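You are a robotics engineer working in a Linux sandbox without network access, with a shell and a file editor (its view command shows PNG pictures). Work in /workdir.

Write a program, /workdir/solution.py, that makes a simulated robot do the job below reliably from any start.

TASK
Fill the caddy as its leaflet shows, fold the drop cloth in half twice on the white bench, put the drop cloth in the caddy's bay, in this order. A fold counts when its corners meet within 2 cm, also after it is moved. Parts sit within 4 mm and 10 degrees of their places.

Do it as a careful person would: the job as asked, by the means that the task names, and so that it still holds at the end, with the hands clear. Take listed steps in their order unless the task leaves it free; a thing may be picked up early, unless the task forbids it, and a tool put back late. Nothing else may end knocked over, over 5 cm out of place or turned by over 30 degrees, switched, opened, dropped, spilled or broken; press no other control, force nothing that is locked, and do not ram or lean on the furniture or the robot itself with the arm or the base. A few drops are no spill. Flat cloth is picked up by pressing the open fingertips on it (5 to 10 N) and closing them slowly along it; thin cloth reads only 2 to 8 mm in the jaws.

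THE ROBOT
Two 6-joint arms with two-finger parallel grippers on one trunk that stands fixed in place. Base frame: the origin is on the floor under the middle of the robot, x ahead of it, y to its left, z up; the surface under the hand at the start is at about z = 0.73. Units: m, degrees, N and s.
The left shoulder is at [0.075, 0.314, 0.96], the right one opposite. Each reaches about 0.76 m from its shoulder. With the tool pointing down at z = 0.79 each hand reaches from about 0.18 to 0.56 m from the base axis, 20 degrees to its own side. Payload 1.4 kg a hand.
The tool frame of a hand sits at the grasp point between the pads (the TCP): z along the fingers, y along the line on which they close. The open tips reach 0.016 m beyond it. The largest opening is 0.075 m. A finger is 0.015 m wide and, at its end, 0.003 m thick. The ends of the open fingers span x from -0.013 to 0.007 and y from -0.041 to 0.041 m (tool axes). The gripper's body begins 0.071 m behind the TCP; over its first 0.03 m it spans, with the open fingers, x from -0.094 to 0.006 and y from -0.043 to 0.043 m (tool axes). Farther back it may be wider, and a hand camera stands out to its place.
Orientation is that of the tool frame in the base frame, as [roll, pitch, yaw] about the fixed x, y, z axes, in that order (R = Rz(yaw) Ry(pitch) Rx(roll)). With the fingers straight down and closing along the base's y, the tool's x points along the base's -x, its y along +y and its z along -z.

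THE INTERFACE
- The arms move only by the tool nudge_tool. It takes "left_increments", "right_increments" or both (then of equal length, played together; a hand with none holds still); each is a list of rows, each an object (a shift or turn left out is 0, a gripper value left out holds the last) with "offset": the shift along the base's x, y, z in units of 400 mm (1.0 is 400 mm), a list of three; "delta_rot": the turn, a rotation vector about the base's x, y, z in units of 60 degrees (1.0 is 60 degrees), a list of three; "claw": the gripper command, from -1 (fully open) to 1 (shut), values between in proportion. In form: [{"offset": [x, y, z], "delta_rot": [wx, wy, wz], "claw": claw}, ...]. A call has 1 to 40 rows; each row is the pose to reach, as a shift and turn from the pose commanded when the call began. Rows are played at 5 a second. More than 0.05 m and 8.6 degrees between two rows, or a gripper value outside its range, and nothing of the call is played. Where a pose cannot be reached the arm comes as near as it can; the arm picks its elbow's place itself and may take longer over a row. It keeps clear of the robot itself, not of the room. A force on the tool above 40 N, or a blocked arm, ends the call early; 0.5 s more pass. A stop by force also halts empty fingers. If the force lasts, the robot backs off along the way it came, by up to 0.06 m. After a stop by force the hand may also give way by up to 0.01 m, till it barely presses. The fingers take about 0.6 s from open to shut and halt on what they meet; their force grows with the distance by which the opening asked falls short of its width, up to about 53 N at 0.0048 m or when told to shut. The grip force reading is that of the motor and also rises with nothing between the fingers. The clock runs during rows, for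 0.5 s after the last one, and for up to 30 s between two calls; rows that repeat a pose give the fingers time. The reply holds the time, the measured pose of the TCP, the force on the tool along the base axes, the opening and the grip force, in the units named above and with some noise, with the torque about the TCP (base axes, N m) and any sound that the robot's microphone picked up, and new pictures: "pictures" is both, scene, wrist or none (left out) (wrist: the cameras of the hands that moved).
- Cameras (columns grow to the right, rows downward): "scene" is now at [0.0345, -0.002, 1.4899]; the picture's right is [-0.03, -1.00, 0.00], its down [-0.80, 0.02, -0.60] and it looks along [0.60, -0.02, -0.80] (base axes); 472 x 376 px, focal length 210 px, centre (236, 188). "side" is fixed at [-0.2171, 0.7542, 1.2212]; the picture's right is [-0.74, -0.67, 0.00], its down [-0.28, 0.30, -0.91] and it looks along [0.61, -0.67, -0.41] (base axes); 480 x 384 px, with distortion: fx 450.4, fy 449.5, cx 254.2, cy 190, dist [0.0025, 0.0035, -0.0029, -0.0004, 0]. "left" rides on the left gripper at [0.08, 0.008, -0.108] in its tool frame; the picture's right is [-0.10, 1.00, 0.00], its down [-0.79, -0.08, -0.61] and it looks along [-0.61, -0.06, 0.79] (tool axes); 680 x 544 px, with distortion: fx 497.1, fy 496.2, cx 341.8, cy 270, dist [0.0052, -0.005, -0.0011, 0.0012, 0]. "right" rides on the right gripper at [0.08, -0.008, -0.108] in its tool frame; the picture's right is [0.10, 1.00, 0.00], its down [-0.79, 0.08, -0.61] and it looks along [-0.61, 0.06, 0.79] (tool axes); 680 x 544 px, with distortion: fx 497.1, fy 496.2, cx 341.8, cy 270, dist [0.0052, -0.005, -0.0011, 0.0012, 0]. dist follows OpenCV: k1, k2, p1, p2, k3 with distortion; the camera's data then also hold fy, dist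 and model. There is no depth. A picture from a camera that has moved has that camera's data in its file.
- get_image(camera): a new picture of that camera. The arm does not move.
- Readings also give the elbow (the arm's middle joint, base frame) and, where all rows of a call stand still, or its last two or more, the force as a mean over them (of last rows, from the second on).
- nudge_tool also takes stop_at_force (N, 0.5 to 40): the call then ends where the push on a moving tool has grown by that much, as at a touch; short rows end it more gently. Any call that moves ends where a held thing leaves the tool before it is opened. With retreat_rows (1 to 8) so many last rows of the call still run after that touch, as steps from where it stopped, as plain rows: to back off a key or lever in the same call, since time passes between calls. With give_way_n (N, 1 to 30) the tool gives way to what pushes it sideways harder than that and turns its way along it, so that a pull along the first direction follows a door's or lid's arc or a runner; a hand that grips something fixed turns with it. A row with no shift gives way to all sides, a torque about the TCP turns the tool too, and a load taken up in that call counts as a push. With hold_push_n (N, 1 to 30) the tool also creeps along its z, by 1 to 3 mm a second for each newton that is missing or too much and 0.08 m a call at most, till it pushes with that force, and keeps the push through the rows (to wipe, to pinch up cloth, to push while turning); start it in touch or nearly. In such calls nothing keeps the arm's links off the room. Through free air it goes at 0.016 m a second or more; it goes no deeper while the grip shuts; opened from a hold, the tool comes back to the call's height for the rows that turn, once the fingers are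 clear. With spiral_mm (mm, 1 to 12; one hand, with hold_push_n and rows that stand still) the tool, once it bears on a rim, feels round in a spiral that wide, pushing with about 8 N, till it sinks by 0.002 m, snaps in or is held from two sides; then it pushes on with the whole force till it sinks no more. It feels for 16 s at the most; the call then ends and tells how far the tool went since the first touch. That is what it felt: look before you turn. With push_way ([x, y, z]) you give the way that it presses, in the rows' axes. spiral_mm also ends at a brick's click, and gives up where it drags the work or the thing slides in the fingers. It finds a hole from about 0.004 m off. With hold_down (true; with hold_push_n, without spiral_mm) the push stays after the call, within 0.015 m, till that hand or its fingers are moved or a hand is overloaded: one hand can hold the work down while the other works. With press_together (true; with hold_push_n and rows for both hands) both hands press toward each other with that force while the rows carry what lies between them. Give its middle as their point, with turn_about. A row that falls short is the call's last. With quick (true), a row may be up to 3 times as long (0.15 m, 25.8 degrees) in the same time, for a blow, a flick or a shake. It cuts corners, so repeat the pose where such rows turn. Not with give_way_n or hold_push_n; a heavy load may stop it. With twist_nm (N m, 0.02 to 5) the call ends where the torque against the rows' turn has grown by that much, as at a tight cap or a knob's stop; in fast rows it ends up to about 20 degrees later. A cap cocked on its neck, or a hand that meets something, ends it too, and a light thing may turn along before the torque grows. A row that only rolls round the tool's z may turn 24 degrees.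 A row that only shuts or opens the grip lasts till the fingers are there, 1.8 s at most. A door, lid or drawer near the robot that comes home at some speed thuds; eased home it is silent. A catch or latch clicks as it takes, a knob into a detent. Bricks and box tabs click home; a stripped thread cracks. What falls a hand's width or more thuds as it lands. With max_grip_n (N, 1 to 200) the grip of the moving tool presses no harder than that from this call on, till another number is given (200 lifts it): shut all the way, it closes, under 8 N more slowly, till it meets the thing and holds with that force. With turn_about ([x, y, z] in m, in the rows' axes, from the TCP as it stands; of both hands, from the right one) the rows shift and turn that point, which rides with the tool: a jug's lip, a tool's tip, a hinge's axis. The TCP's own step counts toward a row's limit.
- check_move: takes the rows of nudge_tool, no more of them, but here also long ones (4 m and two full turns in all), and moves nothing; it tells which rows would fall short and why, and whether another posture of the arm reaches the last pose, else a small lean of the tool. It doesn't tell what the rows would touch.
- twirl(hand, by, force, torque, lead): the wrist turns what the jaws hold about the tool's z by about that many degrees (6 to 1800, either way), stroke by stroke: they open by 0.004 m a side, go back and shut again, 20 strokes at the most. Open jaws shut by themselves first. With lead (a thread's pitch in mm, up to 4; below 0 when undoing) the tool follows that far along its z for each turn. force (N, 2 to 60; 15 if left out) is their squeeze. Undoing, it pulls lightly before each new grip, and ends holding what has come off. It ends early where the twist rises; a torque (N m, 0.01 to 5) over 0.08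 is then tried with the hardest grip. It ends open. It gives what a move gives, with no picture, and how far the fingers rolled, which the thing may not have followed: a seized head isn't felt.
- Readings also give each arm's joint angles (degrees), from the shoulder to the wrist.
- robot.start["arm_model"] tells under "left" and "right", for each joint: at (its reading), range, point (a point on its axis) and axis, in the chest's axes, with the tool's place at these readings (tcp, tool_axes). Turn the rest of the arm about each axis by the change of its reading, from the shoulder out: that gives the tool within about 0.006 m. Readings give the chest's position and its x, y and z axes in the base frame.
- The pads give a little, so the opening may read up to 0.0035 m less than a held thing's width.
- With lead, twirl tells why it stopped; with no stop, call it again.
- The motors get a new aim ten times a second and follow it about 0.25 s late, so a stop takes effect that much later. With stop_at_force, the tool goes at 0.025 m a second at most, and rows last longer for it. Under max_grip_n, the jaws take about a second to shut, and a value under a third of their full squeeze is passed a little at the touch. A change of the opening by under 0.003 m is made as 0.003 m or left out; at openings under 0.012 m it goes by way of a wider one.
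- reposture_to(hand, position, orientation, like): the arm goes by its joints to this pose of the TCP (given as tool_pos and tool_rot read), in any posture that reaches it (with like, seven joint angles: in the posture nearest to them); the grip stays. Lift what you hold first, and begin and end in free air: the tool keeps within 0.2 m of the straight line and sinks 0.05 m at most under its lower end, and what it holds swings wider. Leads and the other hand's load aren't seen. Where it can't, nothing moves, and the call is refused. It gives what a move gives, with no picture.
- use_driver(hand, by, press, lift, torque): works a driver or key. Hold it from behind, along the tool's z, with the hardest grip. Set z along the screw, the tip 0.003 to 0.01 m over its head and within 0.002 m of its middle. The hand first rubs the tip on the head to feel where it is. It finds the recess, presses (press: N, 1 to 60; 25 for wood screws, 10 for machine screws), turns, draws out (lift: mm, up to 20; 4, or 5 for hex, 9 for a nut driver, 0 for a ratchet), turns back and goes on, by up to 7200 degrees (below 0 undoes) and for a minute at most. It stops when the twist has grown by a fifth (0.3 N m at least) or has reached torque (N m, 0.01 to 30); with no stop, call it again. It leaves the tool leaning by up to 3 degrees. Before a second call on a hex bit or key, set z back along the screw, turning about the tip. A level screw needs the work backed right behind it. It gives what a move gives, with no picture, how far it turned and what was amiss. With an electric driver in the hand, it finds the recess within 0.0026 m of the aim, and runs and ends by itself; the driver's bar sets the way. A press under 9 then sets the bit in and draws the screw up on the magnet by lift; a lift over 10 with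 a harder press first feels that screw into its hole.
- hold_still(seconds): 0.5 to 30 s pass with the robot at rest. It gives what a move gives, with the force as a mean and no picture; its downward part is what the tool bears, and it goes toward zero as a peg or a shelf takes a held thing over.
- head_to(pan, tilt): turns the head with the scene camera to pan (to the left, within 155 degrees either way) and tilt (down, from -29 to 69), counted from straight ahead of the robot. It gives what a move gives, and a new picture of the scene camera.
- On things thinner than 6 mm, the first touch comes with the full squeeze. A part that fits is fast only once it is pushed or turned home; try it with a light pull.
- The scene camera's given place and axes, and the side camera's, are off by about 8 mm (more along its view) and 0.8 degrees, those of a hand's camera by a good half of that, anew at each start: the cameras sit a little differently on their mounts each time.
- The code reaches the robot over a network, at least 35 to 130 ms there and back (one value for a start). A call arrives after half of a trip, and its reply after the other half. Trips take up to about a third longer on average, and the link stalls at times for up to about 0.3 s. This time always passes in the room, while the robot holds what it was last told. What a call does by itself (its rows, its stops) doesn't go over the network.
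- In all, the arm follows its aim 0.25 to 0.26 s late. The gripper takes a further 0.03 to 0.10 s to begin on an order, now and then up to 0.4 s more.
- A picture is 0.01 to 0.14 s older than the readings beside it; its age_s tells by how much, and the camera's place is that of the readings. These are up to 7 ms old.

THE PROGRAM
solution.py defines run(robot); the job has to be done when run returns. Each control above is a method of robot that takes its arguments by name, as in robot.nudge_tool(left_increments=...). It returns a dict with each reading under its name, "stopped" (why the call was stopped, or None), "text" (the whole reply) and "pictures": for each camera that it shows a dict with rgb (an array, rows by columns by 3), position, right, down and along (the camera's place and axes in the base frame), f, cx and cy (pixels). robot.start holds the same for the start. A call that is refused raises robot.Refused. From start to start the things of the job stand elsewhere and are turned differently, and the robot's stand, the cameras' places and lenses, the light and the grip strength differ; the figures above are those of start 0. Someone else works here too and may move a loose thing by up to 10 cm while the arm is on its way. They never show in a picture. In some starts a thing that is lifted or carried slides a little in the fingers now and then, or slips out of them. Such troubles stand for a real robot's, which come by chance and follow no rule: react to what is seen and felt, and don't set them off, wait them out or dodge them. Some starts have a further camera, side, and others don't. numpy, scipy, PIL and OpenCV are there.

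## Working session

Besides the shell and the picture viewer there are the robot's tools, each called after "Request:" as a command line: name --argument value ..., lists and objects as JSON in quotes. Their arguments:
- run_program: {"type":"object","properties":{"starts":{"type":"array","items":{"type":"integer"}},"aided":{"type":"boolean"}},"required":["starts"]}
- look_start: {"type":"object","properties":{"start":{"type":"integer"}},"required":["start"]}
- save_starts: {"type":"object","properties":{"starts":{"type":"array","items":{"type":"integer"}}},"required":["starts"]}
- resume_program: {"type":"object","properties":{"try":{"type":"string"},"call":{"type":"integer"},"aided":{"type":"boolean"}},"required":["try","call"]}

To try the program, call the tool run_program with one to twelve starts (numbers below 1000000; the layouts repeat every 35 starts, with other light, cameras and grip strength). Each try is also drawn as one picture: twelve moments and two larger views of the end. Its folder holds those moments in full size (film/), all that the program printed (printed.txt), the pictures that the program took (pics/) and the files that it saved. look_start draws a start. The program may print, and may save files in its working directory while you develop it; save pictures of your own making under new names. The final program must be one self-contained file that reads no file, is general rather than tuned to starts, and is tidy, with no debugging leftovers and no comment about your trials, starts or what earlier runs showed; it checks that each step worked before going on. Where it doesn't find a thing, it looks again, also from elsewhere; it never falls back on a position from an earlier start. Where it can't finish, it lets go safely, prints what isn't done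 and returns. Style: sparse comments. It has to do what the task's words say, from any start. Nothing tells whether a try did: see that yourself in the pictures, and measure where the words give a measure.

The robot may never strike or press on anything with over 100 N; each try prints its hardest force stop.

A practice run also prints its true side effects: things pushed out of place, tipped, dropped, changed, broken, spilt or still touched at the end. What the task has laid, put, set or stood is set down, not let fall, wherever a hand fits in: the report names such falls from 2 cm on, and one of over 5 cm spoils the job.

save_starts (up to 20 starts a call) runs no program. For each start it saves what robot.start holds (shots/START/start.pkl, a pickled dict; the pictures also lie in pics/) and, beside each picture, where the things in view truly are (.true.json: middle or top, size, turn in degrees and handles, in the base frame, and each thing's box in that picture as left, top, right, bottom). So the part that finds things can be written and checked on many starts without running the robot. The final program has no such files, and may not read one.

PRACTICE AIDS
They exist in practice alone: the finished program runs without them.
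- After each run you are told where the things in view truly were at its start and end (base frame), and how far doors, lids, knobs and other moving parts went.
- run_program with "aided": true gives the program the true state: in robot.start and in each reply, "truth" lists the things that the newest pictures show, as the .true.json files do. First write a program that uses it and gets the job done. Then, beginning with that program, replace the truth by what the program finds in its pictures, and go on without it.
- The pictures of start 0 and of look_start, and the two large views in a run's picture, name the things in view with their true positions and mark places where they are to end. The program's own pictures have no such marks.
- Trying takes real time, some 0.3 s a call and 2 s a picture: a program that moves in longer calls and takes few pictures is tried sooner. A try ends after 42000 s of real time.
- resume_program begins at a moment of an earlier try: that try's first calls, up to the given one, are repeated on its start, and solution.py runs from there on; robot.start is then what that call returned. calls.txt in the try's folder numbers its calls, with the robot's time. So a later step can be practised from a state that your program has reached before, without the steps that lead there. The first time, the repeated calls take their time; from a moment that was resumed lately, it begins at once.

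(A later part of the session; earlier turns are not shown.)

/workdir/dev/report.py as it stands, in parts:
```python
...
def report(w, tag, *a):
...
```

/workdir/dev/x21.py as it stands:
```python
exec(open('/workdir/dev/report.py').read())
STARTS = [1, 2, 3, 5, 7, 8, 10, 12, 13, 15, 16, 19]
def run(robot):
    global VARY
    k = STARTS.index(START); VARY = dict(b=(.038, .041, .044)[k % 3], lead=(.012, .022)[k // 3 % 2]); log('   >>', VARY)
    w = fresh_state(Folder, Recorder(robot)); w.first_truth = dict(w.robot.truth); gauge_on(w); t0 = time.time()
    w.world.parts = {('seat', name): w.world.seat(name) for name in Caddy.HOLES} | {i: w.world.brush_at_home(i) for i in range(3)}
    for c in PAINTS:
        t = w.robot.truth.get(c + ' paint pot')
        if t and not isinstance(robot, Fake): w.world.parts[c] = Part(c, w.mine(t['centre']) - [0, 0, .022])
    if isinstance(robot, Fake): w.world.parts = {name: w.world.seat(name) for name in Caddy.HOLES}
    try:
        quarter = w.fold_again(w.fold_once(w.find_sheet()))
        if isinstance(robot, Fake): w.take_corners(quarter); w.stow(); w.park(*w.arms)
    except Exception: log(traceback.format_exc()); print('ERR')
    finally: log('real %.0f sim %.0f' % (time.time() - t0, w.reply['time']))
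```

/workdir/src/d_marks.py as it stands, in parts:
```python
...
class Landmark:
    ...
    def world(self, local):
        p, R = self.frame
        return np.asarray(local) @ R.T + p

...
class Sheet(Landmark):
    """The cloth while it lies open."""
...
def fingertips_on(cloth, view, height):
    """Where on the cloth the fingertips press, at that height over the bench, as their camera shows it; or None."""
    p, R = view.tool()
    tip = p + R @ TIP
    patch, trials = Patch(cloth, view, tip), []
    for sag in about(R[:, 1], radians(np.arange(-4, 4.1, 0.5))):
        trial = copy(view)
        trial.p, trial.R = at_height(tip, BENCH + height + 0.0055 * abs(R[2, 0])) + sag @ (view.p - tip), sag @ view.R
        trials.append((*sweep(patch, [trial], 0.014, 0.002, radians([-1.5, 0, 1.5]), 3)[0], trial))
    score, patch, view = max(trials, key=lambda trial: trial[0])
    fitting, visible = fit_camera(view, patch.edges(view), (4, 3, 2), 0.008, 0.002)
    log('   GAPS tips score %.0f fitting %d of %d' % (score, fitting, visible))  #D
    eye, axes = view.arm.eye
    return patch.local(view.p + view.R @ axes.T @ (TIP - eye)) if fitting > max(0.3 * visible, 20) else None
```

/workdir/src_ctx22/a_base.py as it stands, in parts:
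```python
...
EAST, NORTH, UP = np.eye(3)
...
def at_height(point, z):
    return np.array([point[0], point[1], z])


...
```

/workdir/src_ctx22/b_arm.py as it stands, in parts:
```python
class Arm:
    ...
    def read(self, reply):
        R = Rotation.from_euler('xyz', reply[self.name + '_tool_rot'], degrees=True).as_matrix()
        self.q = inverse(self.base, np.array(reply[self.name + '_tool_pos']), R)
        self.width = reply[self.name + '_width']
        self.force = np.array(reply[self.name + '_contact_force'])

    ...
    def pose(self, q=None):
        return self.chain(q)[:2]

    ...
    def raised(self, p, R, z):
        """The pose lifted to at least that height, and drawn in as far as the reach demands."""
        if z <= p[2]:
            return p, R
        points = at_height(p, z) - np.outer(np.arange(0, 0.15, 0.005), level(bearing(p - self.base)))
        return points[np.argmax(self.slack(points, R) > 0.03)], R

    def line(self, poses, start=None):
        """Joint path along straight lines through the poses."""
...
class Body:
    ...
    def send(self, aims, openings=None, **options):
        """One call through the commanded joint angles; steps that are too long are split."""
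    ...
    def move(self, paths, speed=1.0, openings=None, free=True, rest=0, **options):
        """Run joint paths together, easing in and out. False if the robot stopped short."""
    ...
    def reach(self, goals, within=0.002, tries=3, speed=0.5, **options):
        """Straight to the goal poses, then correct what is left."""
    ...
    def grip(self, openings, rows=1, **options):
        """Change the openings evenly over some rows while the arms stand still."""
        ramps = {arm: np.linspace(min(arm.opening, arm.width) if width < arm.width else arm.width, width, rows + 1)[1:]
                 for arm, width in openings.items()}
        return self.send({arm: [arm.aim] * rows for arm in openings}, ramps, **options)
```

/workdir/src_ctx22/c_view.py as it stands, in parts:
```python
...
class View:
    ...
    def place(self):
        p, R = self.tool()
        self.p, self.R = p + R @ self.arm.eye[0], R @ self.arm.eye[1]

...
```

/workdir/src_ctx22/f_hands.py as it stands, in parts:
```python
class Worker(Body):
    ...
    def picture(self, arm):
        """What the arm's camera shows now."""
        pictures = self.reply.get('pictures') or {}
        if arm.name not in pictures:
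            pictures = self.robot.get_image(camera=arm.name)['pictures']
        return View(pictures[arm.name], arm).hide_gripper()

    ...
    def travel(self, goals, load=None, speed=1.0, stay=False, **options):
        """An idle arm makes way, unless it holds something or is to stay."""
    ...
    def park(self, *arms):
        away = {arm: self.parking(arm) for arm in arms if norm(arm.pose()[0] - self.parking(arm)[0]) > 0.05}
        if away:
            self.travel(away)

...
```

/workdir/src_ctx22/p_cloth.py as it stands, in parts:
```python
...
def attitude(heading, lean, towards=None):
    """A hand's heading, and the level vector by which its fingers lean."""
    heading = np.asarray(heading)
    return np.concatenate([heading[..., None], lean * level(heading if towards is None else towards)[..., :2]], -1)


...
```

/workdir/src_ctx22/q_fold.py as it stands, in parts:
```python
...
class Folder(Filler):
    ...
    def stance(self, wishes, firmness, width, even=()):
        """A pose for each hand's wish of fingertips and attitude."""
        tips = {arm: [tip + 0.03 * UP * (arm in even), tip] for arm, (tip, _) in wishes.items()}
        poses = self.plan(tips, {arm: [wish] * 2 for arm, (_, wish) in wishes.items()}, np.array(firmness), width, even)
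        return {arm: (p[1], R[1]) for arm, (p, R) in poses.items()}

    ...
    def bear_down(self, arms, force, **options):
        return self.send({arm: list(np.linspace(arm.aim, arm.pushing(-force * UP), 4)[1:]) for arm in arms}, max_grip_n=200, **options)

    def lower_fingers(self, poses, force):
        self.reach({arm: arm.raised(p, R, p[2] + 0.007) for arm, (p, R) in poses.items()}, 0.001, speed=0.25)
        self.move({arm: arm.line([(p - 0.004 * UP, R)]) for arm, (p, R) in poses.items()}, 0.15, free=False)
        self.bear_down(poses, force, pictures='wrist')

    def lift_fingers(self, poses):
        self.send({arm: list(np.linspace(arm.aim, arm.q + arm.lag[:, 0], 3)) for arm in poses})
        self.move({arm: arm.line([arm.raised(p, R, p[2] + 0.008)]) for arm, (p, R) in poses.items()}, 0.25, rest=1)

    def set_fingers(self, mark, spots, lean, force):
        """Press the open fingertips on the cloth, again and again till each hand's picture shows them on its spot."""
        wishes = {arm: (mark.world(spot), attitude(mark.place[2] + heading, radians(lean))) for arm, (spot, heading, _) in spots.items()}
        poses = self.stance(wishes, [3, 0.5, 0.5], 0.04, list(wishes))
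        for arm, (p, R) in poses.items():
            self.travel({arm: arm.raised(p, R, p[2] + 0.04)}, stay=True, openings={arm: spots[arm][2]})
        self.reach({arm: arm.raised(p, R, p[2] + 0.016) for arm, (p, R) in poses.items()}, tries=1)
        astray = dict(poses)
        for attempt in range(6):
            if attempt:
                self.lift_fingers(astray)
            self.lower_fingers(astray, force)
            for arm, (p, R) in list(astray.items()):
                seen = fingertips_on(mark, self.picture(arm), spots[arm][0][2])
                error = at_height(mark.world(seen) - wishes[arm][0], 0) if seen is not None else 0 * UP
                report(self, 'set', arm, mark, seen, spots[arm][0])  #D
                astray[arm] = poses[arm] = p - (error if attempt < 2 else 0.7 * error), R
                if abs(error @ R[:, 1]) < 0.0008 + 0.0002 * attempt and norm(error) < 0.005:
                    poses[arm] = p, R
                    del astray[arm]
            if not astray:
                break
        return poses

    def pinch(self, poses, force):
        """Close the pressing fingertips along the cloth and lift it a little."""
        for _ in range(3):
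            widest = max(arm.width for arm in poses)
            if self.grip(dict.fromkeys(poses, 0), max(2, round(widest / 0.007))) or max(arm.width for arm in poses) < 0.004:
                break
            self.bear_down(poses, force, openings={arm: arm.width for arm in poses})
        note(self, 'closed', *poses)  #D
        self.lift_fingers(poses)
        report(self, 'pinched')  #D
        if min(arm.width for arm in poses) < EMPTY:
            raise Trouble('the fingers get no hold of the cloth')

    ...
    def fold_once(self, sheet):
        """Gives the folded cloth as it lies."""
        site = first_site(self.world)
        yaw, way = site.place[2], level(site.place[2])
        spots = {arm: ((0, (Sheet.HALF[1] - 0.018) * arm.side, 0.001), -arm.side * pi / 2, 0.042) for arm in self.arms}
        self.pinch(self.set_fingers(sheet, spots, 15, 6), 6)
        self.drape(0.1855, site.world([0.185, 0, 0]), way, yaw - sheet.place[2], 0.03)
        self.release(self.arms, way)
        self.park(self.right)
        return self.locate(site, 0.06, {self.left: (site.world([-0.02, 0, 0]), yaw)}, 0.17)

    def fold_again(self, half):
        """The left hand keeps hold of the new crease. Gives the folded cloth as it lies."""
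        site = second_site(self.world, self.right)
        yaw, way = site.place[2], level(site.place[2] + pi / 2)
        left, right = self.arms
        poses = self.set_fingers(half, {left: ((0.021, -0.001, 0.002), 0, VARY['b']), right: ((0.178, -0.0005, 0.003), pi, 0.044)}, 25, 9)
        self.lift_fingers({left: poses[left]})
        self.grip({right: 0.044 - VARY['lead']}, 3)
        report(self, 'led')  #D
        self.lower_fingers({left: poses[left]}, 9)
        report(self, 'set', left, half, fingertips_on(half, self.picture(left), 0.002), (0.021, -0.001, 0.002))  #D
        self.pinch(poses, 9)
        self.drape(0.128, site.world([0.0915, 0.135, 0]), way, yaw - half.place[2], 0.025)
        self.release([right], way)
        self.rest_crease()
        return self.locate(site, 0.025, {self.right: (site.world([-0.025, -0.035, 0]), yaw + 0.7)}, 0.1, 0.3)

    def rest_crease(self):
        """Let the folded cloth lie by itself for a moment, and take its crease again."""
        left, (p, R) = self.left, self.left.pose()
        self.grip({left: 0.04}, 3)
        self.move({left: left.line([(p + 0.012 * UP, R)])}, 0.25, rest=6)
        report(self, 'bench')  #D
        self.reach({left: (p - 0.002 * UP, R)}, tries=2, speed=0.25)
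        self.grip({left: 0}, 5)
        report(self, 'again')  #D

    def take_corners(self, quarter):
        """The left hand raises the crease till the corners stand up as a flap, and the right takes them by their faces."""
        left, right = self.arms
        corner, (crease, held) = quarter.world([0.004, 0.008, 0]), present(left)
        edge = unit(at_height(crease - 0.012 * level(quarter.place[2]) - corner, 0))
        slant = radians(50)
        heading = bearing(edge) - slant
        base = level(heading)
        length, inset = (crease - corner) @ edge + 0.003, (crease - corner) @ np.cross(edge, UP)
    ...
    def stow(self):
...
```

```bash
cd /workdir && python - <<'E'
p='src/d_marks.py';s=open(p).read()
s=s.replace("if fitting > max(0.3 * visible, 20) else None","if fitting > max(0.25 * visible, 12) else None")
open(p,'w').write(s)
p='src/q_fold.py';s=open(p).read()
a=s.index('    def lower_fingers(');b=s.index('    def pinch(')
s=s[:a]+'''    def lift_fingers(self, poses):
        self.send({arm: list(np.linspace(arm.aim, arm.q + arm.lag[:, 0], 3)) for arm in poses})
        self.move({arm: arm.line([arm.raised(p, R, p[2] + 0.008)]) for arm, (p, R) in poses.items()}, 0.25, rest=1)

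    def press_on(self, arm, pose, cloth, spot, force):
        """Press the open fingertips on the cloth, again and again till the picture shows them on the spot."""
        p, R = pose
        for attempt in range(7):
            self.reach({arm: arm.raised(p, R, p[2] + 0.007)}, 0.001, speed=0.25)
            self.move({arm: arm.line([(p - 0.004 * UP, R)])}, 0.15, free=False)
            self.bear_down([arm], force, pictures='wrist')
            seen = fingertips_on(cloth, self.picture(arm), spot[2])
            report(self, 'set', arm, cloth, seen, spot)  #D
            error = at_height(cloth.world(seen) - cloth.world(spot), 0) if seen is not None else 0 * UP
            if attempt == 6 or abs(error @ R[:, 1]) < 0.001 + 0.0002 * attempt and norm(error) < 0.005:
                return p, R
            self.lift_fingers({arm: (p, R)})
            p = p - (0.9 if attempt < 1 else 0.6) * error

    def set_fingers(self, cloth, pinches, force):
        """Each hand in turn comes to press where its pinch is to be."""
        poses = self.stance({arm: (cloth.world(spot), attitude(cloth.place[2] + heading, radians(lean)))
                             for arm, (spot, heading, lean, _) in pinches.items()}, [3, 1, 1], 0.04, list(pinches))
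        for arm, (p, R) in poses.items():
            self.travel({arm: arm.raised(p, R, p[2] + 0.04)}, stay=True, openings={arm: pinches[arm][-1]})
        self.reach({arm: arm.raised(p, R, p[2] + 0.016) for arm, (p, R) in poses.items()}, tries=1)
        return {arm: self.press_on(arm, pose, cloth, pinches[arm][0], force) for arm, pose in poses.items()}

'''+s[b:]
s=s.replace('''        spots = {arm: ((0, (Sheet.HALF[1] - 0.018) * arm.side, 0.001), -arm.side * pi / 2, 0.042) for arm in self.arms}
        self.pinch(self.set_fingers(sheet, spots, 15, 6), 6)
''','''        pinches = {arm: ((0, (Sheet.HALF[1] - 0.018) * arm.side, 0.001), -arm.side * pi / 2, 15, 0.042) for arm in self.arms}
        self.pinch(self.set_fingers(sheet, pinches, 6), 6)
''')
a=s.index("        poses = self.set_fingers(half,");b=s.index("        self.pinch(poses, 9)")
s=s[:a]+'''        poses = self.set_fingers(half, {right: ((0.178, -0.0005, 0.003), pi, 28, 0.043), left: ((0.024, -0.001, 0.002), 0, VARY['lean'], 0.0405)}, 9)
        if VARY['lead']:
            self.grip({right: 0.043 - VARY['lead']}, 3)
            report(self, 'led')  #D
'''+s[b:]
a=s.index("    def rest_crease(");b=s.index("    def take_corners(")
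s=s[:a]+'''    def rest_crease(self, way):
        """Let the folded cloth lie by itself for a moment, and take the loop of its crease again."""
        left, (p, R) = self.left, self.left.pose()
        astride = p + 0.003 * way + (0.018 * abs(R[2, 1]) - 0.004) * UP, R
        self.grip({left: 0.014}, 2)
        self.move({left: left.line([astride])}, 0.15, {left: 0.036}, free=False)
        self.move({left: left.line([(astride[0] - 0.02 * R[:, 2], R)])}, 0.25, rest=6)
        report(self, 'bench')  #D
        self.reach({left: astride}, tries=1, speed=0.2, rest=1)
        self.grip({left: 0.018}, 3)
        self.reach({left: (p, R)}, tries=1, speed=0.15)
        self.grip({left: 0}, 4)
        report(self, 'again')  #D

'''+s[b:]
s=s.replace("self.rest_crease()","self.rest_crease(way)")
open(p,'w').write(s)
p='dev/x21.py';s=open(p).read()
s=s.replace("VARY = dict(b=(.038, .041, .044)[k % 3], lead=(.012, .022)[k // 3 % 2])","VARY = dict(lean=(14, 22)[k % 2], lead=(0, .016)[k // 2 % 2])")
s=s.replace("if isinstance(robot, Fake): w.take_corners(quarter); w.stow(); w.park(*w.arms)","w.take_corners(quarter); w.stow(); w.park(*w.arms)")
open(p,'w').write(s)
E
cat dev/dc.sh; ./mk.sh x21; A="1 2 3 5 7 8" B="10 12 13 15 16 19" timeout 570 dev/dc.sh x21 2>&1 | tail -60 | cut -c1-220
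```

```text
#!/bin/bash
# dc.sh driver : dry run of a cloth driver on ten starts
cd /workdir; export OMP_NUM_THREADS=1
timeout 550 python dev/dryc.py $1 ${A:-1 2 3 7 10 19} > /tmp/a.txt 2>&1 & timeout 550 python dev/dryc.py $1 ${B:-5 8 12 13 15 16} > /tmp/b.txt 2>&1; wait
cat /tmp/a.txt /tmp/b.txt | grep -v "${HIDE:-GAPS 0.00[0-3]}" | grep -v '^ *File\|^ *[~^]\|^Trace\|^$' | grep -v 'GAPS sidle 0.0[2-9]\|GAPS sidle 0.[1-9]' | sed 's/np.int64//g' | tr -s ' ' | tr '\n' ';' | sed 's/--/\n--/g; s/GAPS //g'
UNDEFINED {('run', 'VARY'), ('fold_again', 'VARY')}

-- 1; SITE 0.340 -0.045 -7 cost 0.96; cost 0.62;real 16 sim 167;
-- 2; SITE 0.355 -0.015 -15 cost 0.62; 0.007 ((7), (11)) -4/17 -21/20 -28/23 -42/7; cost 1.45;real 16 sim 170;
-- 3; SITE 0.340 0.000 -15 cost 0.65; cost 0.71;real 13 sim 173;
-- 5; SITE 0.355 -0.030 -15 cost 0.62; cost 0.95;real 18 sim 168;
-- 7; SITE 0.340 0.000 -15 cost 0.84; cost 0.81;real 16 sim 168;
-- 8; SITE 0.340 -0.045 -7 cost 0.96; cost 0.77;real 14 sim 169;
-- 10; SITE 0.340 -0.030 -15 cost 0.76; cost 0.78;real 21 sim 172;
-- 12; SITE 0.340 -0.045 -7 cost 0.96; cost 0.82;real 16 sim 170;
-- 13; SITE 0.340 0.045 -7 cost 1.00; cost 0.75;real 16 sim 178;
-- 15; SITE 0.340 0.000 -15 cost 0.77; 0.004 12/22 12/34 4/17 -8/26; cost 0.39;real 12 sim 166;
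-- 16; SITE 0.340 -0.045 -7 cost 0.96; cost 0.80;real 24 sim 169;
-- 19; SITE 0.340 -0.030 -15 cost 0.62; cost 0.82;real 17 sim 170;
```

```bash
cd /workdir && grep -A1 SITE /tmp/a.txt | head -12
```

```text
   GAPS SITE 0.340 -0.045 -7 cost 0.96
   GAPS sidle 0.063 back 0.00
--
   GAPS SITE 0.355 -0.015 -15 cost 0.62
   GAPS sidle 0.057 back 0.00
--
   GAPS SITE 0.340 0.000 -15 cost 0.65
   GAPS sidle 0.059 back 0.00
--
   GAPS SITE 0.355 -0.030 -15 cost 0.62
   GAPS sidle 0.061 back 0.00
--
```

Request:
run_program --starts '[1,2,3,5,7,8,10,12,13,15,16,19]' --aided true

```text
start 1: the program ran to its end; ended at 262 s after 140 calls; force stops 0; side effects: none; picture: runs/033_start1/film.png
truly, at the start (base frame, m): paint caddy middle [0.388, -0.405, 0.748], turned -81.0 degrees; red paint pot middle [0.282, 0.275, 0.764], turned -7.0 degrees; yellow paint pot middle [0.55, 0.272, 0.745], turned 87.0 degrees; green paint pot middle [0.23, 0.196, 0.764], turned 110.0 degrees; blue paint pot middle [0.359, 0.35, 0.752], turned -53.0 degrees; black paint pot middle [0.302, 0.342, 0.752], turned 129.0 degrees; stencil brush middle [0.475, 0.298, 0.791], turned -90.0 degrees; stencil brush middle [0.475, 0.246, 0.791], turned -90.0 degrees; stencil brush middle [0.475, 0.194, 0.791], turned -90.0 degrees; drop cloth middle [0.395, -0.02, 0.731], its own corners [[0.195, 0.127, 0.731], [0.197, -0.168, 0.731], [0.593, -0.166, 0.731], [0.593, 0.125, 0.731]], 99% lying open; white bench top [0.495, -0.27, 0.73], turned -90.0 degrees; caddy's bay top [0.442, -0.397, 0.736], turned -81.0 degrees; brown project board middle [0.37, 0.245, 0.745], turned -90.0 degrees; paint caddy leaflet middle [0.714, -0.039, 0.863], turned -90.0 degrees
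truly, at the end (base frame, m): paint caddy middle [0.388, -0.405, 0.748], turned -81.0 degrees; red paint pot middle [0.282, 0.275, 0.764], turned -7.0 degrees; yellow paint pot middle [0.55, 0.272, 0.745], turned 87.0 degrees; green paint pot middle [0.23, 0.196, 0.764], turned 110.0 degrees; blue paint pot middle [0.359, 0.35, 0.752], turned -53.0 degrees; black paint pot middle [0.302, 0.342, 0.752], turned 129.0 degrees; stencil brush middle [0.475, 0.298, 0.791], turned -90.0 degrees; stencil brush middle [0.475, 0.246, 0.791], turned -90.0 degrees; stencil brush middle [0.475, 0.194, 0.791], turned -90.0 degrees; drop cloth middle [0.479, -0.424, 0.751], its own corners [[0.512, -0.322, 0.737], [0.513, -0.316, 0.743], [0.492, -0.305, 0.738], [0.491, -0.311, 0.737]], 24% lying open; white bench top [0.495, -0.27, 0.73], turned -90.0 degrees; caddy's bay top [0.442, -0.397, 0.736], turned -81.0 degrees

start 2: the program ran to its end; ended at 142 s after 83 calls; force stops 0; side effects: drop cloth is still touched; picture: runs/033_start2/film.png
truly, at the start (base frame, m): paint caddy middle [0.532, -0.352, 0.748], turned -73.0 degrees; red paint pot middle [0.638, 0.333, 0.745], turned 95.0 degrees; yellow paint pot middle [0.51, 0.31, 0.764], turned 71.0 degrees; green paint pot middle [0.354, 0.388, 0.745], turned 7.0 degrees; blue paint pot middle [0.295, 0.261, 0.752], turned -104.0 degrees; white paint pot middle [0.542, 0.205, 0.752], turned -159.0 degrees; black paint pot middle [0.552, 0.422, 0.752], turned 22.0 degrees; stencil brush middle [0.557, 0.351, 0.791], turned -84.0 degrees; stencil brush middle [0.563, 0.3, 0.791], turned -84.0 degrees; stencil brush middle [0.568, 0.248, 0.791], turned -84.0 degrees; drop cloth middle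 [0.445, 0.03, 0.731], its own corners [[0.245, 0.177, 0.731], [0.247, -0.118, 0.731], [0.643, -0.116, 0.731], [0.643, 0.175, 0.731]], 99% lying open; white bench top [0.545, -0.22, 0.73], turned -90.0 degrees; caddy's bay top [0.585, -0.336, 0.736], turned -73.0 degrees; brown project board middle [0.459, 0.288, 0.745], turned -84.0 degrees
truly, at the end (base frame, m): paint caddy middle [0.532, -0.352, 0.748], turned -73.0 degrees; red paint pot middle [0.638, 0.333, 0.745], turned 95.0 degrees; yellow paint pot middle [0.51, 0.31, 0.764], turned 71.0 degrees; green paint pot middle [0.354, 0.388, 0.745], turned 7.0 degrees; blue paint pot middle [0.295, 0.261, 0.752], turned -104.0 degrees; white paint pot middle [0.542, 0.205, 0.752], turned -159.0 degrees; black paint pot middle [0.552, 0.422, 0.752], turned 22.0 degrees; stencil brush middle [0.557, 0.351, 0.791], turned -84.0 degrees; stencil brush middle [0.563, 0.3, 0.791], turned -84.0 degrees; stencil brush middle [0.568, 0.248, 0.791], turned -84.0 degrees; drop cloth middle [0.425, -0.053, 0.782], its own corners [[0.339, 0.042, 0.757], [0.339, 0.034, 0.756], [0.351, -0.093, 0.733], [0.486, 0.031, 0.731]], 19% lying open; white bench top [0.545, -0.22, 0.73], turned -90.0 degrees; caddy's bay top [0.585, -0.336, 0.736], turned -73.0 degrees; paint caddy leaflet middle [0.76, 0.082, 0.863], turned -90.0 degrees; brown project board middle [0.459, 0.288, 0.745], turned -84.0 degrees
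ERR

start 3: the program ran to its end; ended at 271 s after 136 calls; force stops 0; side effects: none; picture: runs/033_start3/film.png
truly, at the start (base frame, m): paint caddy middle [0.483, -0.323, 0.748], turned 82.0 degrees; red paint pot middle [0.518, 0.361, 0.752], turned 51.0 degrees; yellow paint pot middle [0.646, 0.196, 0.752], turned -145.0 degrees; green paint pot middle [0.62, 0.272, 0.752], turned 55.0 degrees; blue paint pot middle [0.488, 0.179, 0.764], turned -91.0 degrees; white paint pot middle [0.393, 0.356, 0.745], turned 176.0 degrees; black paint pot middle [0.305, 0.362, 0.752], turned -56.0 degrees; stencil brush middle [0.543, 0.273, 0.791], turned -94.0 degrees; stencil brush middle [0.539, 0.221, 0.791], turned -94.0 degrees; stencil brush middle [0.535, 0.169, 0.791], turned -94.0 degrees; drop cloth middle [0.495, -0.02, 0.731], its own corners [[0.295, 0.127, 0.731], [0.297, -0.168, 0.731], [0.693, -0.166, 0.731], [0.693, 0.125, 0.731]], 99% lying open; white bench top [0.595, -0.27, 0.73], turned -90.0 degrees; caddy's bay top [0.428, -0.316, 0.736], turned 82.0 degrees; brown project board middle [0.434, 0.229, 0.745], turned -94.0 degrees
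truly, at the end (base frame, m): paint caddy middle [0.483, -0.323, 0.748], turned 82.0 degrees; red paint pot middle [0.518, 0.361, 0.752], turned 51.0 degrees; yellow paint pot middle [0.646, 0.196, 0.752], turned -145.0 degrees; green paint pot middle [0.62, 0.272, 0.752], turned 55.0 degrees; blue paint pot middle [0.488, 0.179, 0.764], turned -91.0 degrees; white paint pot middle [0.393, 0.356, 0.745], turned 176.0 degrees; black paint pot middle [0.305, 0.362, 0.752], turned -56.0 degrees; stencil brush middle [0.543, 0.273, 0.791], turned -94.0 degrees; stencil brush middle [0.539, 0.221, 0.791], turned -94.0 degrees; stencil brush middle [0.535, 0.169, 0.791], turned -94.0 degrees; drop cloth middle [0.389, -0.306, 0.75], its own corners [[0.295, -0.365, 0.737], [0.411, -0.291, 0.769], [0.406, -0.296, 0.769], [0.329, -0.402, 0.755]], 23% lying open; white bench top [0.595, -0.27, 0.73], turned -90.0 degrees; caddy's bay top [0.428, -0.316, 0.736], turned 82.0 degrees

start 5: the program ran to its end; ended at 246 s after 133 calls; force stops 0; side effects: none; picture: runs/033_start5/film.png
truly, at the start (base frame, m): paint caddy middle [0.509, -0.343, 0.748], turned 167.0 degrees; red paint pot middle [0.387, 0.524, 0.752], turned 116.0 degrees; yellow paint pot middle [0.31, 0.499, 0.752], turned -164.0 degrees; green paint pot middle [0.612, 0.471, 0.745], turned -72.0 degrees; blue paint pot middle [0.448, 0.435, 0.764], turned 38.0 degrees; white paint pot middle [0.331, 0.28, 0.753], turned -127.0 degrees; black paint pot middle [0.325, 0.405, 0.764], turned 84.0 degrees; stencil brush middle [0.535, 0.432, 0.791], turned -87.0 degrees; stencil brush middle [0.538, 0.38, 0.791], turned -87.0 degrees; stencil brush middle [0.541, 0.328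, 0.791], turned -87.0 degrees; drop cloth middle [0.445, 0.13, 0.731], its own corners [[0.245, 0.277, 0.731], [0.247, -0.018, 0.731], [0.643, -0.016, 0.731], [0.643, 0.275, 0.731]], 99% lying open; white bench top [0.545, -0.12, 0.73], turned -90.0 degrees; brown project board middle [0.433, 0.375, 0.745], turned -87.0 degrees
truly, at the end (base frame, m): paint caddy middle [0.509, -0.343, 0.748], turned 167.0 degrees; red paint pot middle [0.387, 0.524, 0.752], turned 116.0 degrees; yellow paint pot middle [0.31, 0.499, 0.752], turned -164.0 degrees; green paint pot middle [0.612, 0.471, 0.745], turned -72.0 degrees; blue paint pot middle [0.448, 0.435, 0.764], turned 38.0 degrees; white paint pot middle [0.392, 0.282, 0.752], turned -8.0 degrees; black paint pot middle [0.325, 0.405, 0.764], turned 84.0 degrees; stencil brush middle [0.535, 0.432, 0.791], turned -87.0 degrees; stencil brush middle [0.538, 0.38, 0.791], turned -87.0 degrees; stencil brush middle [0.541, 0.328, 0.791], turned -87.0 degrees; drop cloth middle [0.526, -0.378, 0.743], its own corners [[0.45, -0.302, 0.737], [0.454, -0.287, 0.743], [0.44, -0.293, 0.741], [0.441, -0.305, 0.739]], 25% lying open; white bench top [0.545, -0.12, 0.73], turned -90.0 degrees; caddy's bay top [0.497, -0.396, 0.736], turned 167.0 degrees

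start 7: the program ran to its end; ended at 222 s after 111 calls; force stops 0; side effects: none; picture: runs/033_start7/film.png
truly, at the start (base frame, m): paint caddy middle [0.419, -0.316, 0.748], turned -94.0 degrees; red paint pot middle [0.333, 0.286, 0.764], turned 71.0 degrees; yellow paint pot middle [0.566, 0.276, 0.752], turned 147.0 degrees; green paint pot middle [0.38, 0.372, 0.752], turned 52.0 degrees; blue paint pot middle [0.483, 0.399, 0.752], turned -45.0 degrees; white paint pot middle [0.235, 0.415, 0.752], turned -143.0 degrees; black paint pot middle [0.268, 0.224, 0.764], turned -127.0 degrees; stencil brush middle [0.469, 0.334, 0.791], turned -85.0 degrees; stencil brush middle [0.474, 0.283, 0.791], turned -85.0 degrees; stencil brush middle [0.479, 0.231, 0.791], turned -85.0 degrees; drop cloth middle [0.431, 0.046, 0.732], its own corners [[0.24, 0.199, 0.75], [0.226, -0.092, 0.731], [0.623, -0.109, 0.731], [0.635, 0.181, 0.731]], 100% lying open; white bench top [0.545, -0.22, 0.73], turned -90.0 degrees; caddy's bay top [0.474, -0.319, 0.736], turned -94.0 degrees; brown project board middle [0.369, 0.273, 0.745], turned -85.0 degrees
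truly, at the end (base frame, m): paint caddy middle [0.419, -0.316, 0.748], turned -94.0 degrees; red paint pot middle [0.333, 0.286, 0.764], turned 71.0 degrees; yellow paint pot middle [0.566, 0.276, 0.752], turned 147.0 degrees; green paint pot middle [0.38, 0.372, 0.752], turned 52.0 degrees; blue paint pot middle [0.483, 0.399, 0.752], turned -45.0 degrees; white paint pot middle [0.235, 0.415, 0.752], turned -143.0 degrees; black paint pot middle [0.268, 0.224, 0.764], turned -127.0 degrees; stencil brush middle [0.469, 0.334, 0.791], turned -85.0 degrees; stencil brush middle [0.474, 0.283, 0.791], turned -85.0 degrees; stencil brush middle [0.479, 0.231, 0.791], turned -85.0 degrees; drop cloth middle [0.465, -0.301, 0.74], its own corners [[0.395, -0.388, 0.737], [0.388, -0.387, 0.743], [0.397, -0.401, 0.742], [0.402, -0.401, 0.74]], 27% lying open; white bench top [0.545, -0.22, 0.73], turned -90.0 degrees; caddy's bay top [0.474, -0.319, 0.736], turned -94.0 degrees

start 8: the program ran to its end; ended at 245 s after 117 calls; force stops 0; side effects: none; picture: runs/033_start8/film.png
truly, at the start (base frame, m): paint caddy middle [0.437, -0.273, 0.748], turned -94.0 degrees; red paint pot middle [0.31, 0.425, 0.752], turned -180.0 degrees; yellow paint pot middle [0.407, 0.43, 0.752], turned 80.0 degrees; green paint pot middle [0.593, 0.278, 0.745], turned -83.0 degrees; blue paint pot middle [0.293, 0.256, 0.764], turned 173.0 degrees; white paint pot middle [0.55, 0.4, 0.752], turned -136.0 degrees; black paint pot middle [0.21, 0.289, 0.752], turned -1.0 degrees; stencil brush middle [0.515, 0.341, 0.791], turned -84.0 degrees; stencil brush middle [0.521, 0.29, 0.791], turned -84.0 degrees; stencil brush middle [0.526, 0.238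, 0.791], turned -84.0 degrees; drop cloth middle [0.445, 0.049, 0.731], its own corners [[0.236, 0.182, 0.731], [0.257, -0.112, 0.731], [0.653, -0.083, 0.731], [0.632, 0.206, 0.731]], 100% lying open; caddy's bay top [0.492, -0.277, 0.736], turned -94.0 degrees; brown project board middle [0.416, 0.279, 0.745], turned -84.0 degrees
truly, at the end (base frame, m): paint caddy middle [0.437, -0.273, 0.748], turned -94.0 degrees; red paint pot middle [0.31, 0.425, 0.752], turned -180.0 degrees; yellow paint pot middle [0.407, 0.43, 0.752], turned 80.0 degrees; green paint pot middle [0.593, 0.278, 0.745], turned -83.0 degrees; blue paint pot middle [0.293, 0.256, 0.764], turned 173.0 degrees; white paint pot middle [0.55, 0.4, 0.752], turned -136.0 degrees; black paint pot middle [0.21, 0.289, 0.752], turned -1.0 degrees; stencil brush middle [0.515, 0.341, 0.791], turned -84.0 degrees; stencil brush middle [0.521, 0.29, 0.791], turned -84.0 degrees; stencil brush middle [0.526, 0.238, 0.791], turned -84.0 degrees; drop cloth middle [0.471, -0.252, 0.743], its own corners [[0.399, -0.339, 0.737], [0.4, -0.342, 0.742], [0.406, -0.35, 0.741], [0.41, -0.351, 0.738]], 24% lying open; white bench top [0.545, -0.22, 0.73], turned -90.0 degrees; caddy's bay top [0.492, -0.277, 0.736], turned -94.0 degrees

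start 10: the program ran to its end; ended at 244 s after 127 calls; force stops 0; side effects: none; picture: runs/033_start10/film.png
truly, at the start (base frame, m): paint caddy middle [0.422, -0.251, 0.748], turned -87.0 degrees; red paint pot middle [0.428, 0.433, 0.752], turned -69.0 degrees; yellow paint pot middle [0.332, 0.404, 0.752], turned 116.0 degrees; green paint pot middle [0.455, 0.204, 0.764], turned -52.0 degrees; blue paint pot middle [0.587, 0.3, 0.752], turned 168.0 degrees; white paint pot middle [0.597, 0.213, 0.745], turned 92.0 degrees; black paint pot middle [0.214, 0.221, 0.745], turned -87.0 degrees; stencil brush middle [0.509, 0.325, 0.791], turned -90.0 degrees; stencil brush middle [0.509, 0.273, 0.791], turned -90.0 degrees; stencil brush middle [0.51, 0.221, 0.791], turned -90.0 degrees; drop cloth middle [0.456, 0.039, 0.731], its own corners [[0.262, 0.194, 0.732], [0.252, -0.101, 0.731], [0.648, -0.114, 0.731], [0.661, 0.171, 0.734]], 100% lying open; caddy's bay top [0.477, -0.248, 0.736], turned -87.0 degrees; brown project board middle [0.404, 0.273, 0.745], turned -90.0 degrees
truly, at the end (base frame, m): paint caddy middle [0.422, -0.251, 0.748], turned -87.0 degrees; red paint pot middle [0.428, 0.433, 0.752], turned -69.0 degrees; yellow paint pot middle [0.332, 0.404, 0.752], turned 116.0 degrees; green paint pot middle [0.455, 0.204, 0.764], turned -52.0 degrees; blue paint pot middle [0.587, 0.3, 0.752], turned 168.0 degrees; white paint pot middle [0.597, 0.213, 0.745], turned 92.0 degrees; black paint pot middle [0.214, 0.221, 0.745], turned -87.0 degrees; stencil brush middle [0.509, 0.325, 0.791], turned -90.0 degrees; stencil brush middle [0.509, 0.273, 0.791], turned -90.0 degrees; stencil brush middle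 [0.51, 0.221, 0.791], turned -90.0 degrees; drop cloth middle [0.453, -0.22, 0.745], its own corners [[0.384, -0.31, 0.737], [0.394, -0.313, 0.743], [0.399, -0.322, 0.741], [0.394, -0.323, 0.737]], 24% lying open; white bench top [0.545, -0.22, 0.73], turned -90.0 degrees; caddy's bay top [0.477, -0.248, 0.736], turned -87.0 degrees

start 12: the program ran to its end; ended at 252 s after 134 calls; force stops 0; side effects: none; picture: runs/033_start12/film.png
truly, at the start (base frame, m): paint caddy middle [0.463, -0.342, 0.748], turned -95.0 degrees; red paint pot middle [0.3, 0.4, 0.752], turned 131.0 degrees; yellow paint pot middle [0.246, 0.281, 0.764], turned 99.0 degrees; green paint pot middle [0.268, 0.222, 0.764], turned -112.0 degrees; blue paint pot middle [0.575, 0.367, 0.752], turned 54.0 degrees; white paint pot middle [0.485, 0.413, 0.752], turned -81.0 degrees; black paint pot middle [0.553, 0.236, 0.752], turned -104.0 degrees; stencil brush middle [0.487, 0.341, 0.791], turned -87.0 degrees; stencil brush middle [0.49, 0.289, 0.791], turned -87.0 degrees; stencil brush middle [0.493, 0.237, 0.791], turned -87.0 degrees; drop cloth middle [0.445, 0.03, 0.731], its own corners [[0.245, 0.177, 0.731], [0.247, -0.118, 0.731], [0.643, -0.116, 0.731], [0.643, 0.175, 0.731]], 99% lying open; white bench top [0.545, -0.22, 0.73], turned -90.0 degrees; caddy's bay top [0.518, -0.347, 0.736], turned -95.0 degrees; brown project board middle [0.385, 0.283, 0.745], turned -87.0 degrees
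truly, at the end (base frame, m): paint caddy middle [0.463, -0.342, 0.748], turned -95.0 degrees; red paint pot middle [0.3, 0.4, 0.752], turned 131.0 degrees; yellow paint pot middle [0.246, 0.281, 0.764], turned 99.0 degrees; green paint pot middle [0.268, 0.222, 0.764], turned -112.0 degrees; blue paint pot middle [0.575, 0.367, 0.752], turned 54.0 degrees; white paint pot middle [0.485, 0.413, 0.752], turned -81.0 degrees; black paint pot middle [0.553, 0.236, 0.752], turned -104.0 degrees; stencil brush middle [0.487, 0.341, 0.791], turned -87.0 degrees; stencil brush middle [0.49, 0.289, 0.791], turned -87.0 degrees; stencil brush middle [0.493, 0.237, 0.791], turned -87.0 degrees; drop cloth middle [0.5, -0.322, 0.742], its own corners [[0.428, -0.409, 0.737], [0.418, -0.404, 0.743], [0.423, -0.414, 0.742], [0.428, -0.412, 0.739]], 25% lying open; white bench top [0.545, -0.22, 0.73], turned -90.0 degrees; caddy's bay top [0.518, -0.347, 0.736], turned -95.0 degrees

start 13: the program ran to its end; ended at 251 s after 133 calls; force stops 0; side effects: none; picture: runs/033_start13/film.png
truly, at the start (base frame, m): paint caddy middle [0.467, -0.285, 0.748], turned -172.0 degrees; red paint pot middle [0.314, 0.478, 0.752], turned 119.0 degrees; yellow paint pot middle [0.387, 0.371, 0.764], turned -169.0 degrees; green paint pot middle [0.574, 0.453, 0.752], turned -55.0 degrees; blue paint pot middle [0.566, 0.374, 0.752], turned -176.0 degrees; white paint pot middle [0.475, 0.53, 0.752], turned -91.0 degrees; black paint pot middle [0.427, 0.317, 0.764], turned -116.0 degrees; stencil brush middle [0.486, 0.424, 0.791], turned -94.0 degrees; stencil brush middle [0.483, 0.372, 0.791], turned -94.0 degrees; stencil brush middle [0.479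, 0.32, 0.791], turned -94.0 degrees; drop cloth middle [0.445, 0.13, 0.731], its own corners [[0.245, 0.277, 0.731], [0.247, -0.018, 0.731], [0.643, -0.016, 0.731], [0.643, 0.275, 0.731]], 99% lying open; white bench top [0.545, -0.12, 0.73], turned -90.0 degrees; caddy's bay top [0.474, -0.34, 0.736], turned -172.0 degrees; brown project board middle [0.378, 0.38, 0.745], turned -94.0 degrees
truly, at the end (base frame, m): paint caddy middle [0.467, -0.285, 0.748], turned -172.0 degrees; red paint pot middle [0.314, 0.478, 0.752], turned 119.0 degrees; yellow paint pot middle [0.387, 0.371, 0.764], turned -169.0 degrees; green paint pot middle [0.574, 0.453, 0.752], turned -55.0 degrees; blue paint pot middle [0.566, 0.374, 0.752], turned -176.0 degrees; white paint pot middle [0.475, 0.53, 0.752], turned -91.0 degrees; black paint pot middle [0.427, 0.317, 0.764], turned -116.0 degrees; stencil brush middle [0.486, 0.424, 0.791], turned -94.0 degrees; stencil brush middle [0.483, 0.372, 0.791], turned -94.0 degrees; stencil brush middle [0.479, 0.32, 0.791], turned -94.0 degrees; drop cloth middle [0.459, -0.375, 0.744], its own corners [[0.566, -0.412, 0.737], [0.569, -0.41, 0.743], [0.572, -0.397, 0.738], [0.571, -0.398, 0.737]], 25% lying open; white bench top [0.545, -0.12, 0.73], turned -90.0 degrees; caddy's bay top [0.474, -0.34, 0.736], turned -172.0 degrees; brown project board middle [0.378, 0.38, 0.745], turned -94.0 degrees

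start 15: the program ran to its end; ended at 250 s after 142 calls; force stops 0; side effects: none; picture: runs/033_start15/film.png
truly, at the start (base frame, m): paint caddy middle [0.398, -0.405, 0.748], turned 14.0 degrees; red paint pot middle [0.582, 0.341, 0.745], turned 93.0 degrees; yellow paint pot middle [0.458, 0.252, 0.764], turned 102.0 degrees; green paint pot middle [0.354, 0.42, 0.752], turned -46.0 degrees; blue paint pot middle [0.591, 0.286, 0.752], turned 74.0 degrees; white paint pot middle [0.467, 0.431, 0.752], turned -70.0 degrees; black paint pot middle [0.412, 0.223, 0.764], turned -72.0 degrees; stencil brush middle [0.497, 0.347, 0.791], turned -85.0 degrees; stencil brush middle [0.502, 0.295, 0.791], turned -85.0 degrees; stencil brush middle [0.506, 0.243, 0.791], turned -85.0 degrees; drop cloth middle [0.445, 0.03, 0.731], its own corners [[0.245, 0.177, 0.731], [0.247, -0.118, 0.731], [0.643, -0.116, 0.731], [0.643, 0.175, 0.731]], 99% lying open; white bench top [0.545, -0.22, 0.73], turned -90.0 degrees; caddy's bay top [0.385, -0.351, 0.736], turned 14.0 degrees; brown project board middle [0.397, 0.286, 0.745], turned -85.0 degrees
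truly, at the end (base frame, m): paint caddy middle [0.398, -0.405, 0.748], turned 14.0 degrees; red paint pot middle [0.582, 0.341, 0.745], turned 93.0 degrees; yellow paint pot middle [0.458, 0.252, 0.764], turned 102.0 degrees; green paint pot middle [0.354, 0.42, 0.752], turned -46.0 degrees; blue paint pot middle [0.591, 0.286, 0.752], turned 74.0 degrees; white paint pot middle [0.467, 0.431, 0.752], turned -70.0 degrees; black paint pot middle [0.412, 0.223, 0.764], turned -72.0 degrees; stencil brush middle [0.497, 0.347, 0.791], turned -85.0 degrees; stencil brush middle [0.502, 0.295, 0.791], turned -85.0 degrees; stencil brush middle [0.506, 0.243, 0.791], turned -85.0 degrees; drop cloth middle [0.401, -0.307, 0.745], its own corners [[0.287, -0.293, 0.737], [0.287, -0.294, 0.743], [0.285, -0.299, 0.739], [0.286, -0.299, 0.737]], 24% lying open; white bench top [0.545, -0.22, 0.73], turned -90.0 degrees; caddy's bay top [0.385, -0.351, 0.736], turned 14.0 degrees

start 16: the program ran to its end; ended at 208 s after 118 calls; force stops 0; side effects: drop cloth is still touched; picture: runs/033_start16/film.png
truly, at the start (base frame, m): paint caddy middle [0.483, -0.393, 0.748], turned 79.0 degrees; red paint pot middle [0.581, 0.352, 0.752], turned 19.0 degrees; yellow paint pot middle [0.272, 0.334, 0.752], turned 32.0 degrees; green paint pot middle [0.412, 0.368, 0.752], turned 144.0 degrees; blue paint pot middle [0.596, 0.193, 0.752], turned -18.0 degrees; white paint pot middle [0.401, 0.254, 0.764], turned 37.0 degrees; black paint pot middle [0.237, 0.202, 0.764], turned -17.0 degrees; stencil brush middle [0.474, 0.279, 0.791], turned -95.0 degrees; stencil brush middle [0.47, 0.227, 0.791], turned -95.0 degrees; stencil brush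 middle [0.466, 0.176, 0.791], turned -95.0 degrees; drop cloth middle [0.445, -0.02, 0.731], its own corners [[0.245, 0.127, 0.731], [0.247, -0.168, 0.731], [0.643, -0.166, 0.731], [0.643, 0.125, 0.731]], 99% lying open; white bench top [0.545, -0.27, 0.73], turned -90.0 degrees; caddy's bay top [0.429, -0.383, 0.736], turned 79.0 degrees; brown project board middle [0.365, 0.236, 0.745], turned -95.0 degrees
truly, at the end (base frame, m): paint caddy middle [0.483, -0.393, 0.748], turned 79.0 degrees; red paint pot middle [0.581, 0.352, 0.752], turned 19.0 degrees; yellow paint pot middle [0.272, 0.334, 0.752], turned 32.0 degrees; green paint pot middle [0.412, 0.368, 0.752], turned 144.0 degrees; blue paint pot middle [0.596, 0.193, 0.752], turned -18.0 degrees; white paint pot middle [0.401, 0.254, 0.764], turned 37.0 degrees; black paint pot middle [0.237, 0.202, 0.764], turned -17.0 degrees; stencil brush middle [0.474, 0.279, 0.791], turned -95.0 degrees; stencil brush middle [0.47, 0.227, 0.791], turned -95.0 degrees; stencil brush middle [0.466, 0.176, 0.791], turned -95.0 degrees; drop cloth middle [0.455, -0.006, 0.738], its own corners [[0.335, -0.037, 0.731], [0.342, -0.059, 0.731], [0.437, -0.147, 0.741], [0.446, 0.011, 0.731]], 33% lying open; white bench top [0.545, -0.27, 0.73], turned -90.0 degrees; brown project board middle [0.365, 0.236, 0.745], turned -95.0 degrees; paint caddy leaflet middle [0.765, 0.046, 0.863], turned -85.0 degrees; tile collage leaflet middle [0.614, 0.03, 0.508], turned -90.0 degrees
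ERR

start 19: the program ran to its end; ended at 236 s after 137 calls; force stops 0; side effects: drop cloth is still touched; picture: runs/033_start19/film.png
truly, at the start (base frame, m): paint caddy middle [0.52, -0.419, 0.748], turned 162.0 degrees; red paint pot middle [0.223, 0.27, 0.752], turned 121.0 degrees; yellow paint pot middle [0.344, 0.401, 0.752], turned 54.0 degrees; green paint pot middle [0.578, 0.287, 0.752], turned -173.0 degrees; blue paint pot middle [0.567, 0.359, 0.752], turned 11.0 degrees; white paint pot middle [0.211, 0.216, 0.752], turned 163.0 degrees; black paint pot middle [0.228, 0.353, 0.745], turned -90.0 degrees; stencil brush middle [0.5, 0.352, 0.791], turned -90.0 degrees; stencil brush middle [0.5, 0.3, 0.791], turned -90.0 degrees; stencil brush middle [0.5, 0.248, 0.791], turned -90.0 degrees; drop cloth middle [0.46, 0.03, 0.731], its own corners [[0.257, 0.173, 0.731], [0.265, -0.122, 0.731], [0.661, -0.112, 0.731], [0.655, 0.178, 0.731]], 100% lying open; white bench top [0.545, -0.22, 0.73], turned -90.0 degrees; caddy's bay top [0.503, -0.471, 0.736], turned 162.0 degrees; brown project board middle [0.395, 0.3, 0.745], turned -90.0 degrees
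truly, at the end (base frame, m): paint caddy middle [0.52, -0.419, 0.748], turned 162.0 degrees; red paint pot middle [0.223, 0.27, 0.752], turned 121.0 degrees; yellow paint pot middle [0.344, 0.401, 0.752], turned 54.0 degrees; green paint pot middle [0.578, 0.287, 0.752], turned -173.0 degrees; blue paint pot middle [0.567, 0.359, 0.752], turned 11.0 degrees; white paint pot middle [0.211, 0.216, 0.752], turned 163.0 degrees; black paint pot middle [0.228, 0.353, 0.745], turned -90.0 degrees; stencil brush middle [0.5, 0.352, 0.791], turned -90.0 degrees; stencil brush middle [0.5, 0.3, 0.791], turned -90.0 degrees; stencil brush middle [0.5, 0.248, 0.791], turned -90.0 degrees; drop cloth middle [0.465, -0.015, 0.752], its own corners [[0.341, -0.026, 0.74], [0.343, -0.031, 0.743], [0.381, -0.091, 0.737], [0.463, 0.049, 0.731]], 20% lying open; white bench top [0.545, -0.22, 0.73], turned -90.0 degrees; brown project board middle [0.395, 0.3, 0.745], turned -90.0 degrees; paint caddy leaflet middle [0.77, 0.071, 0.863], turned -92.0 degrees; tile collage leaflet middle [0.614, 0.08, 0.508], turned -90.0 degrees
ERR
```

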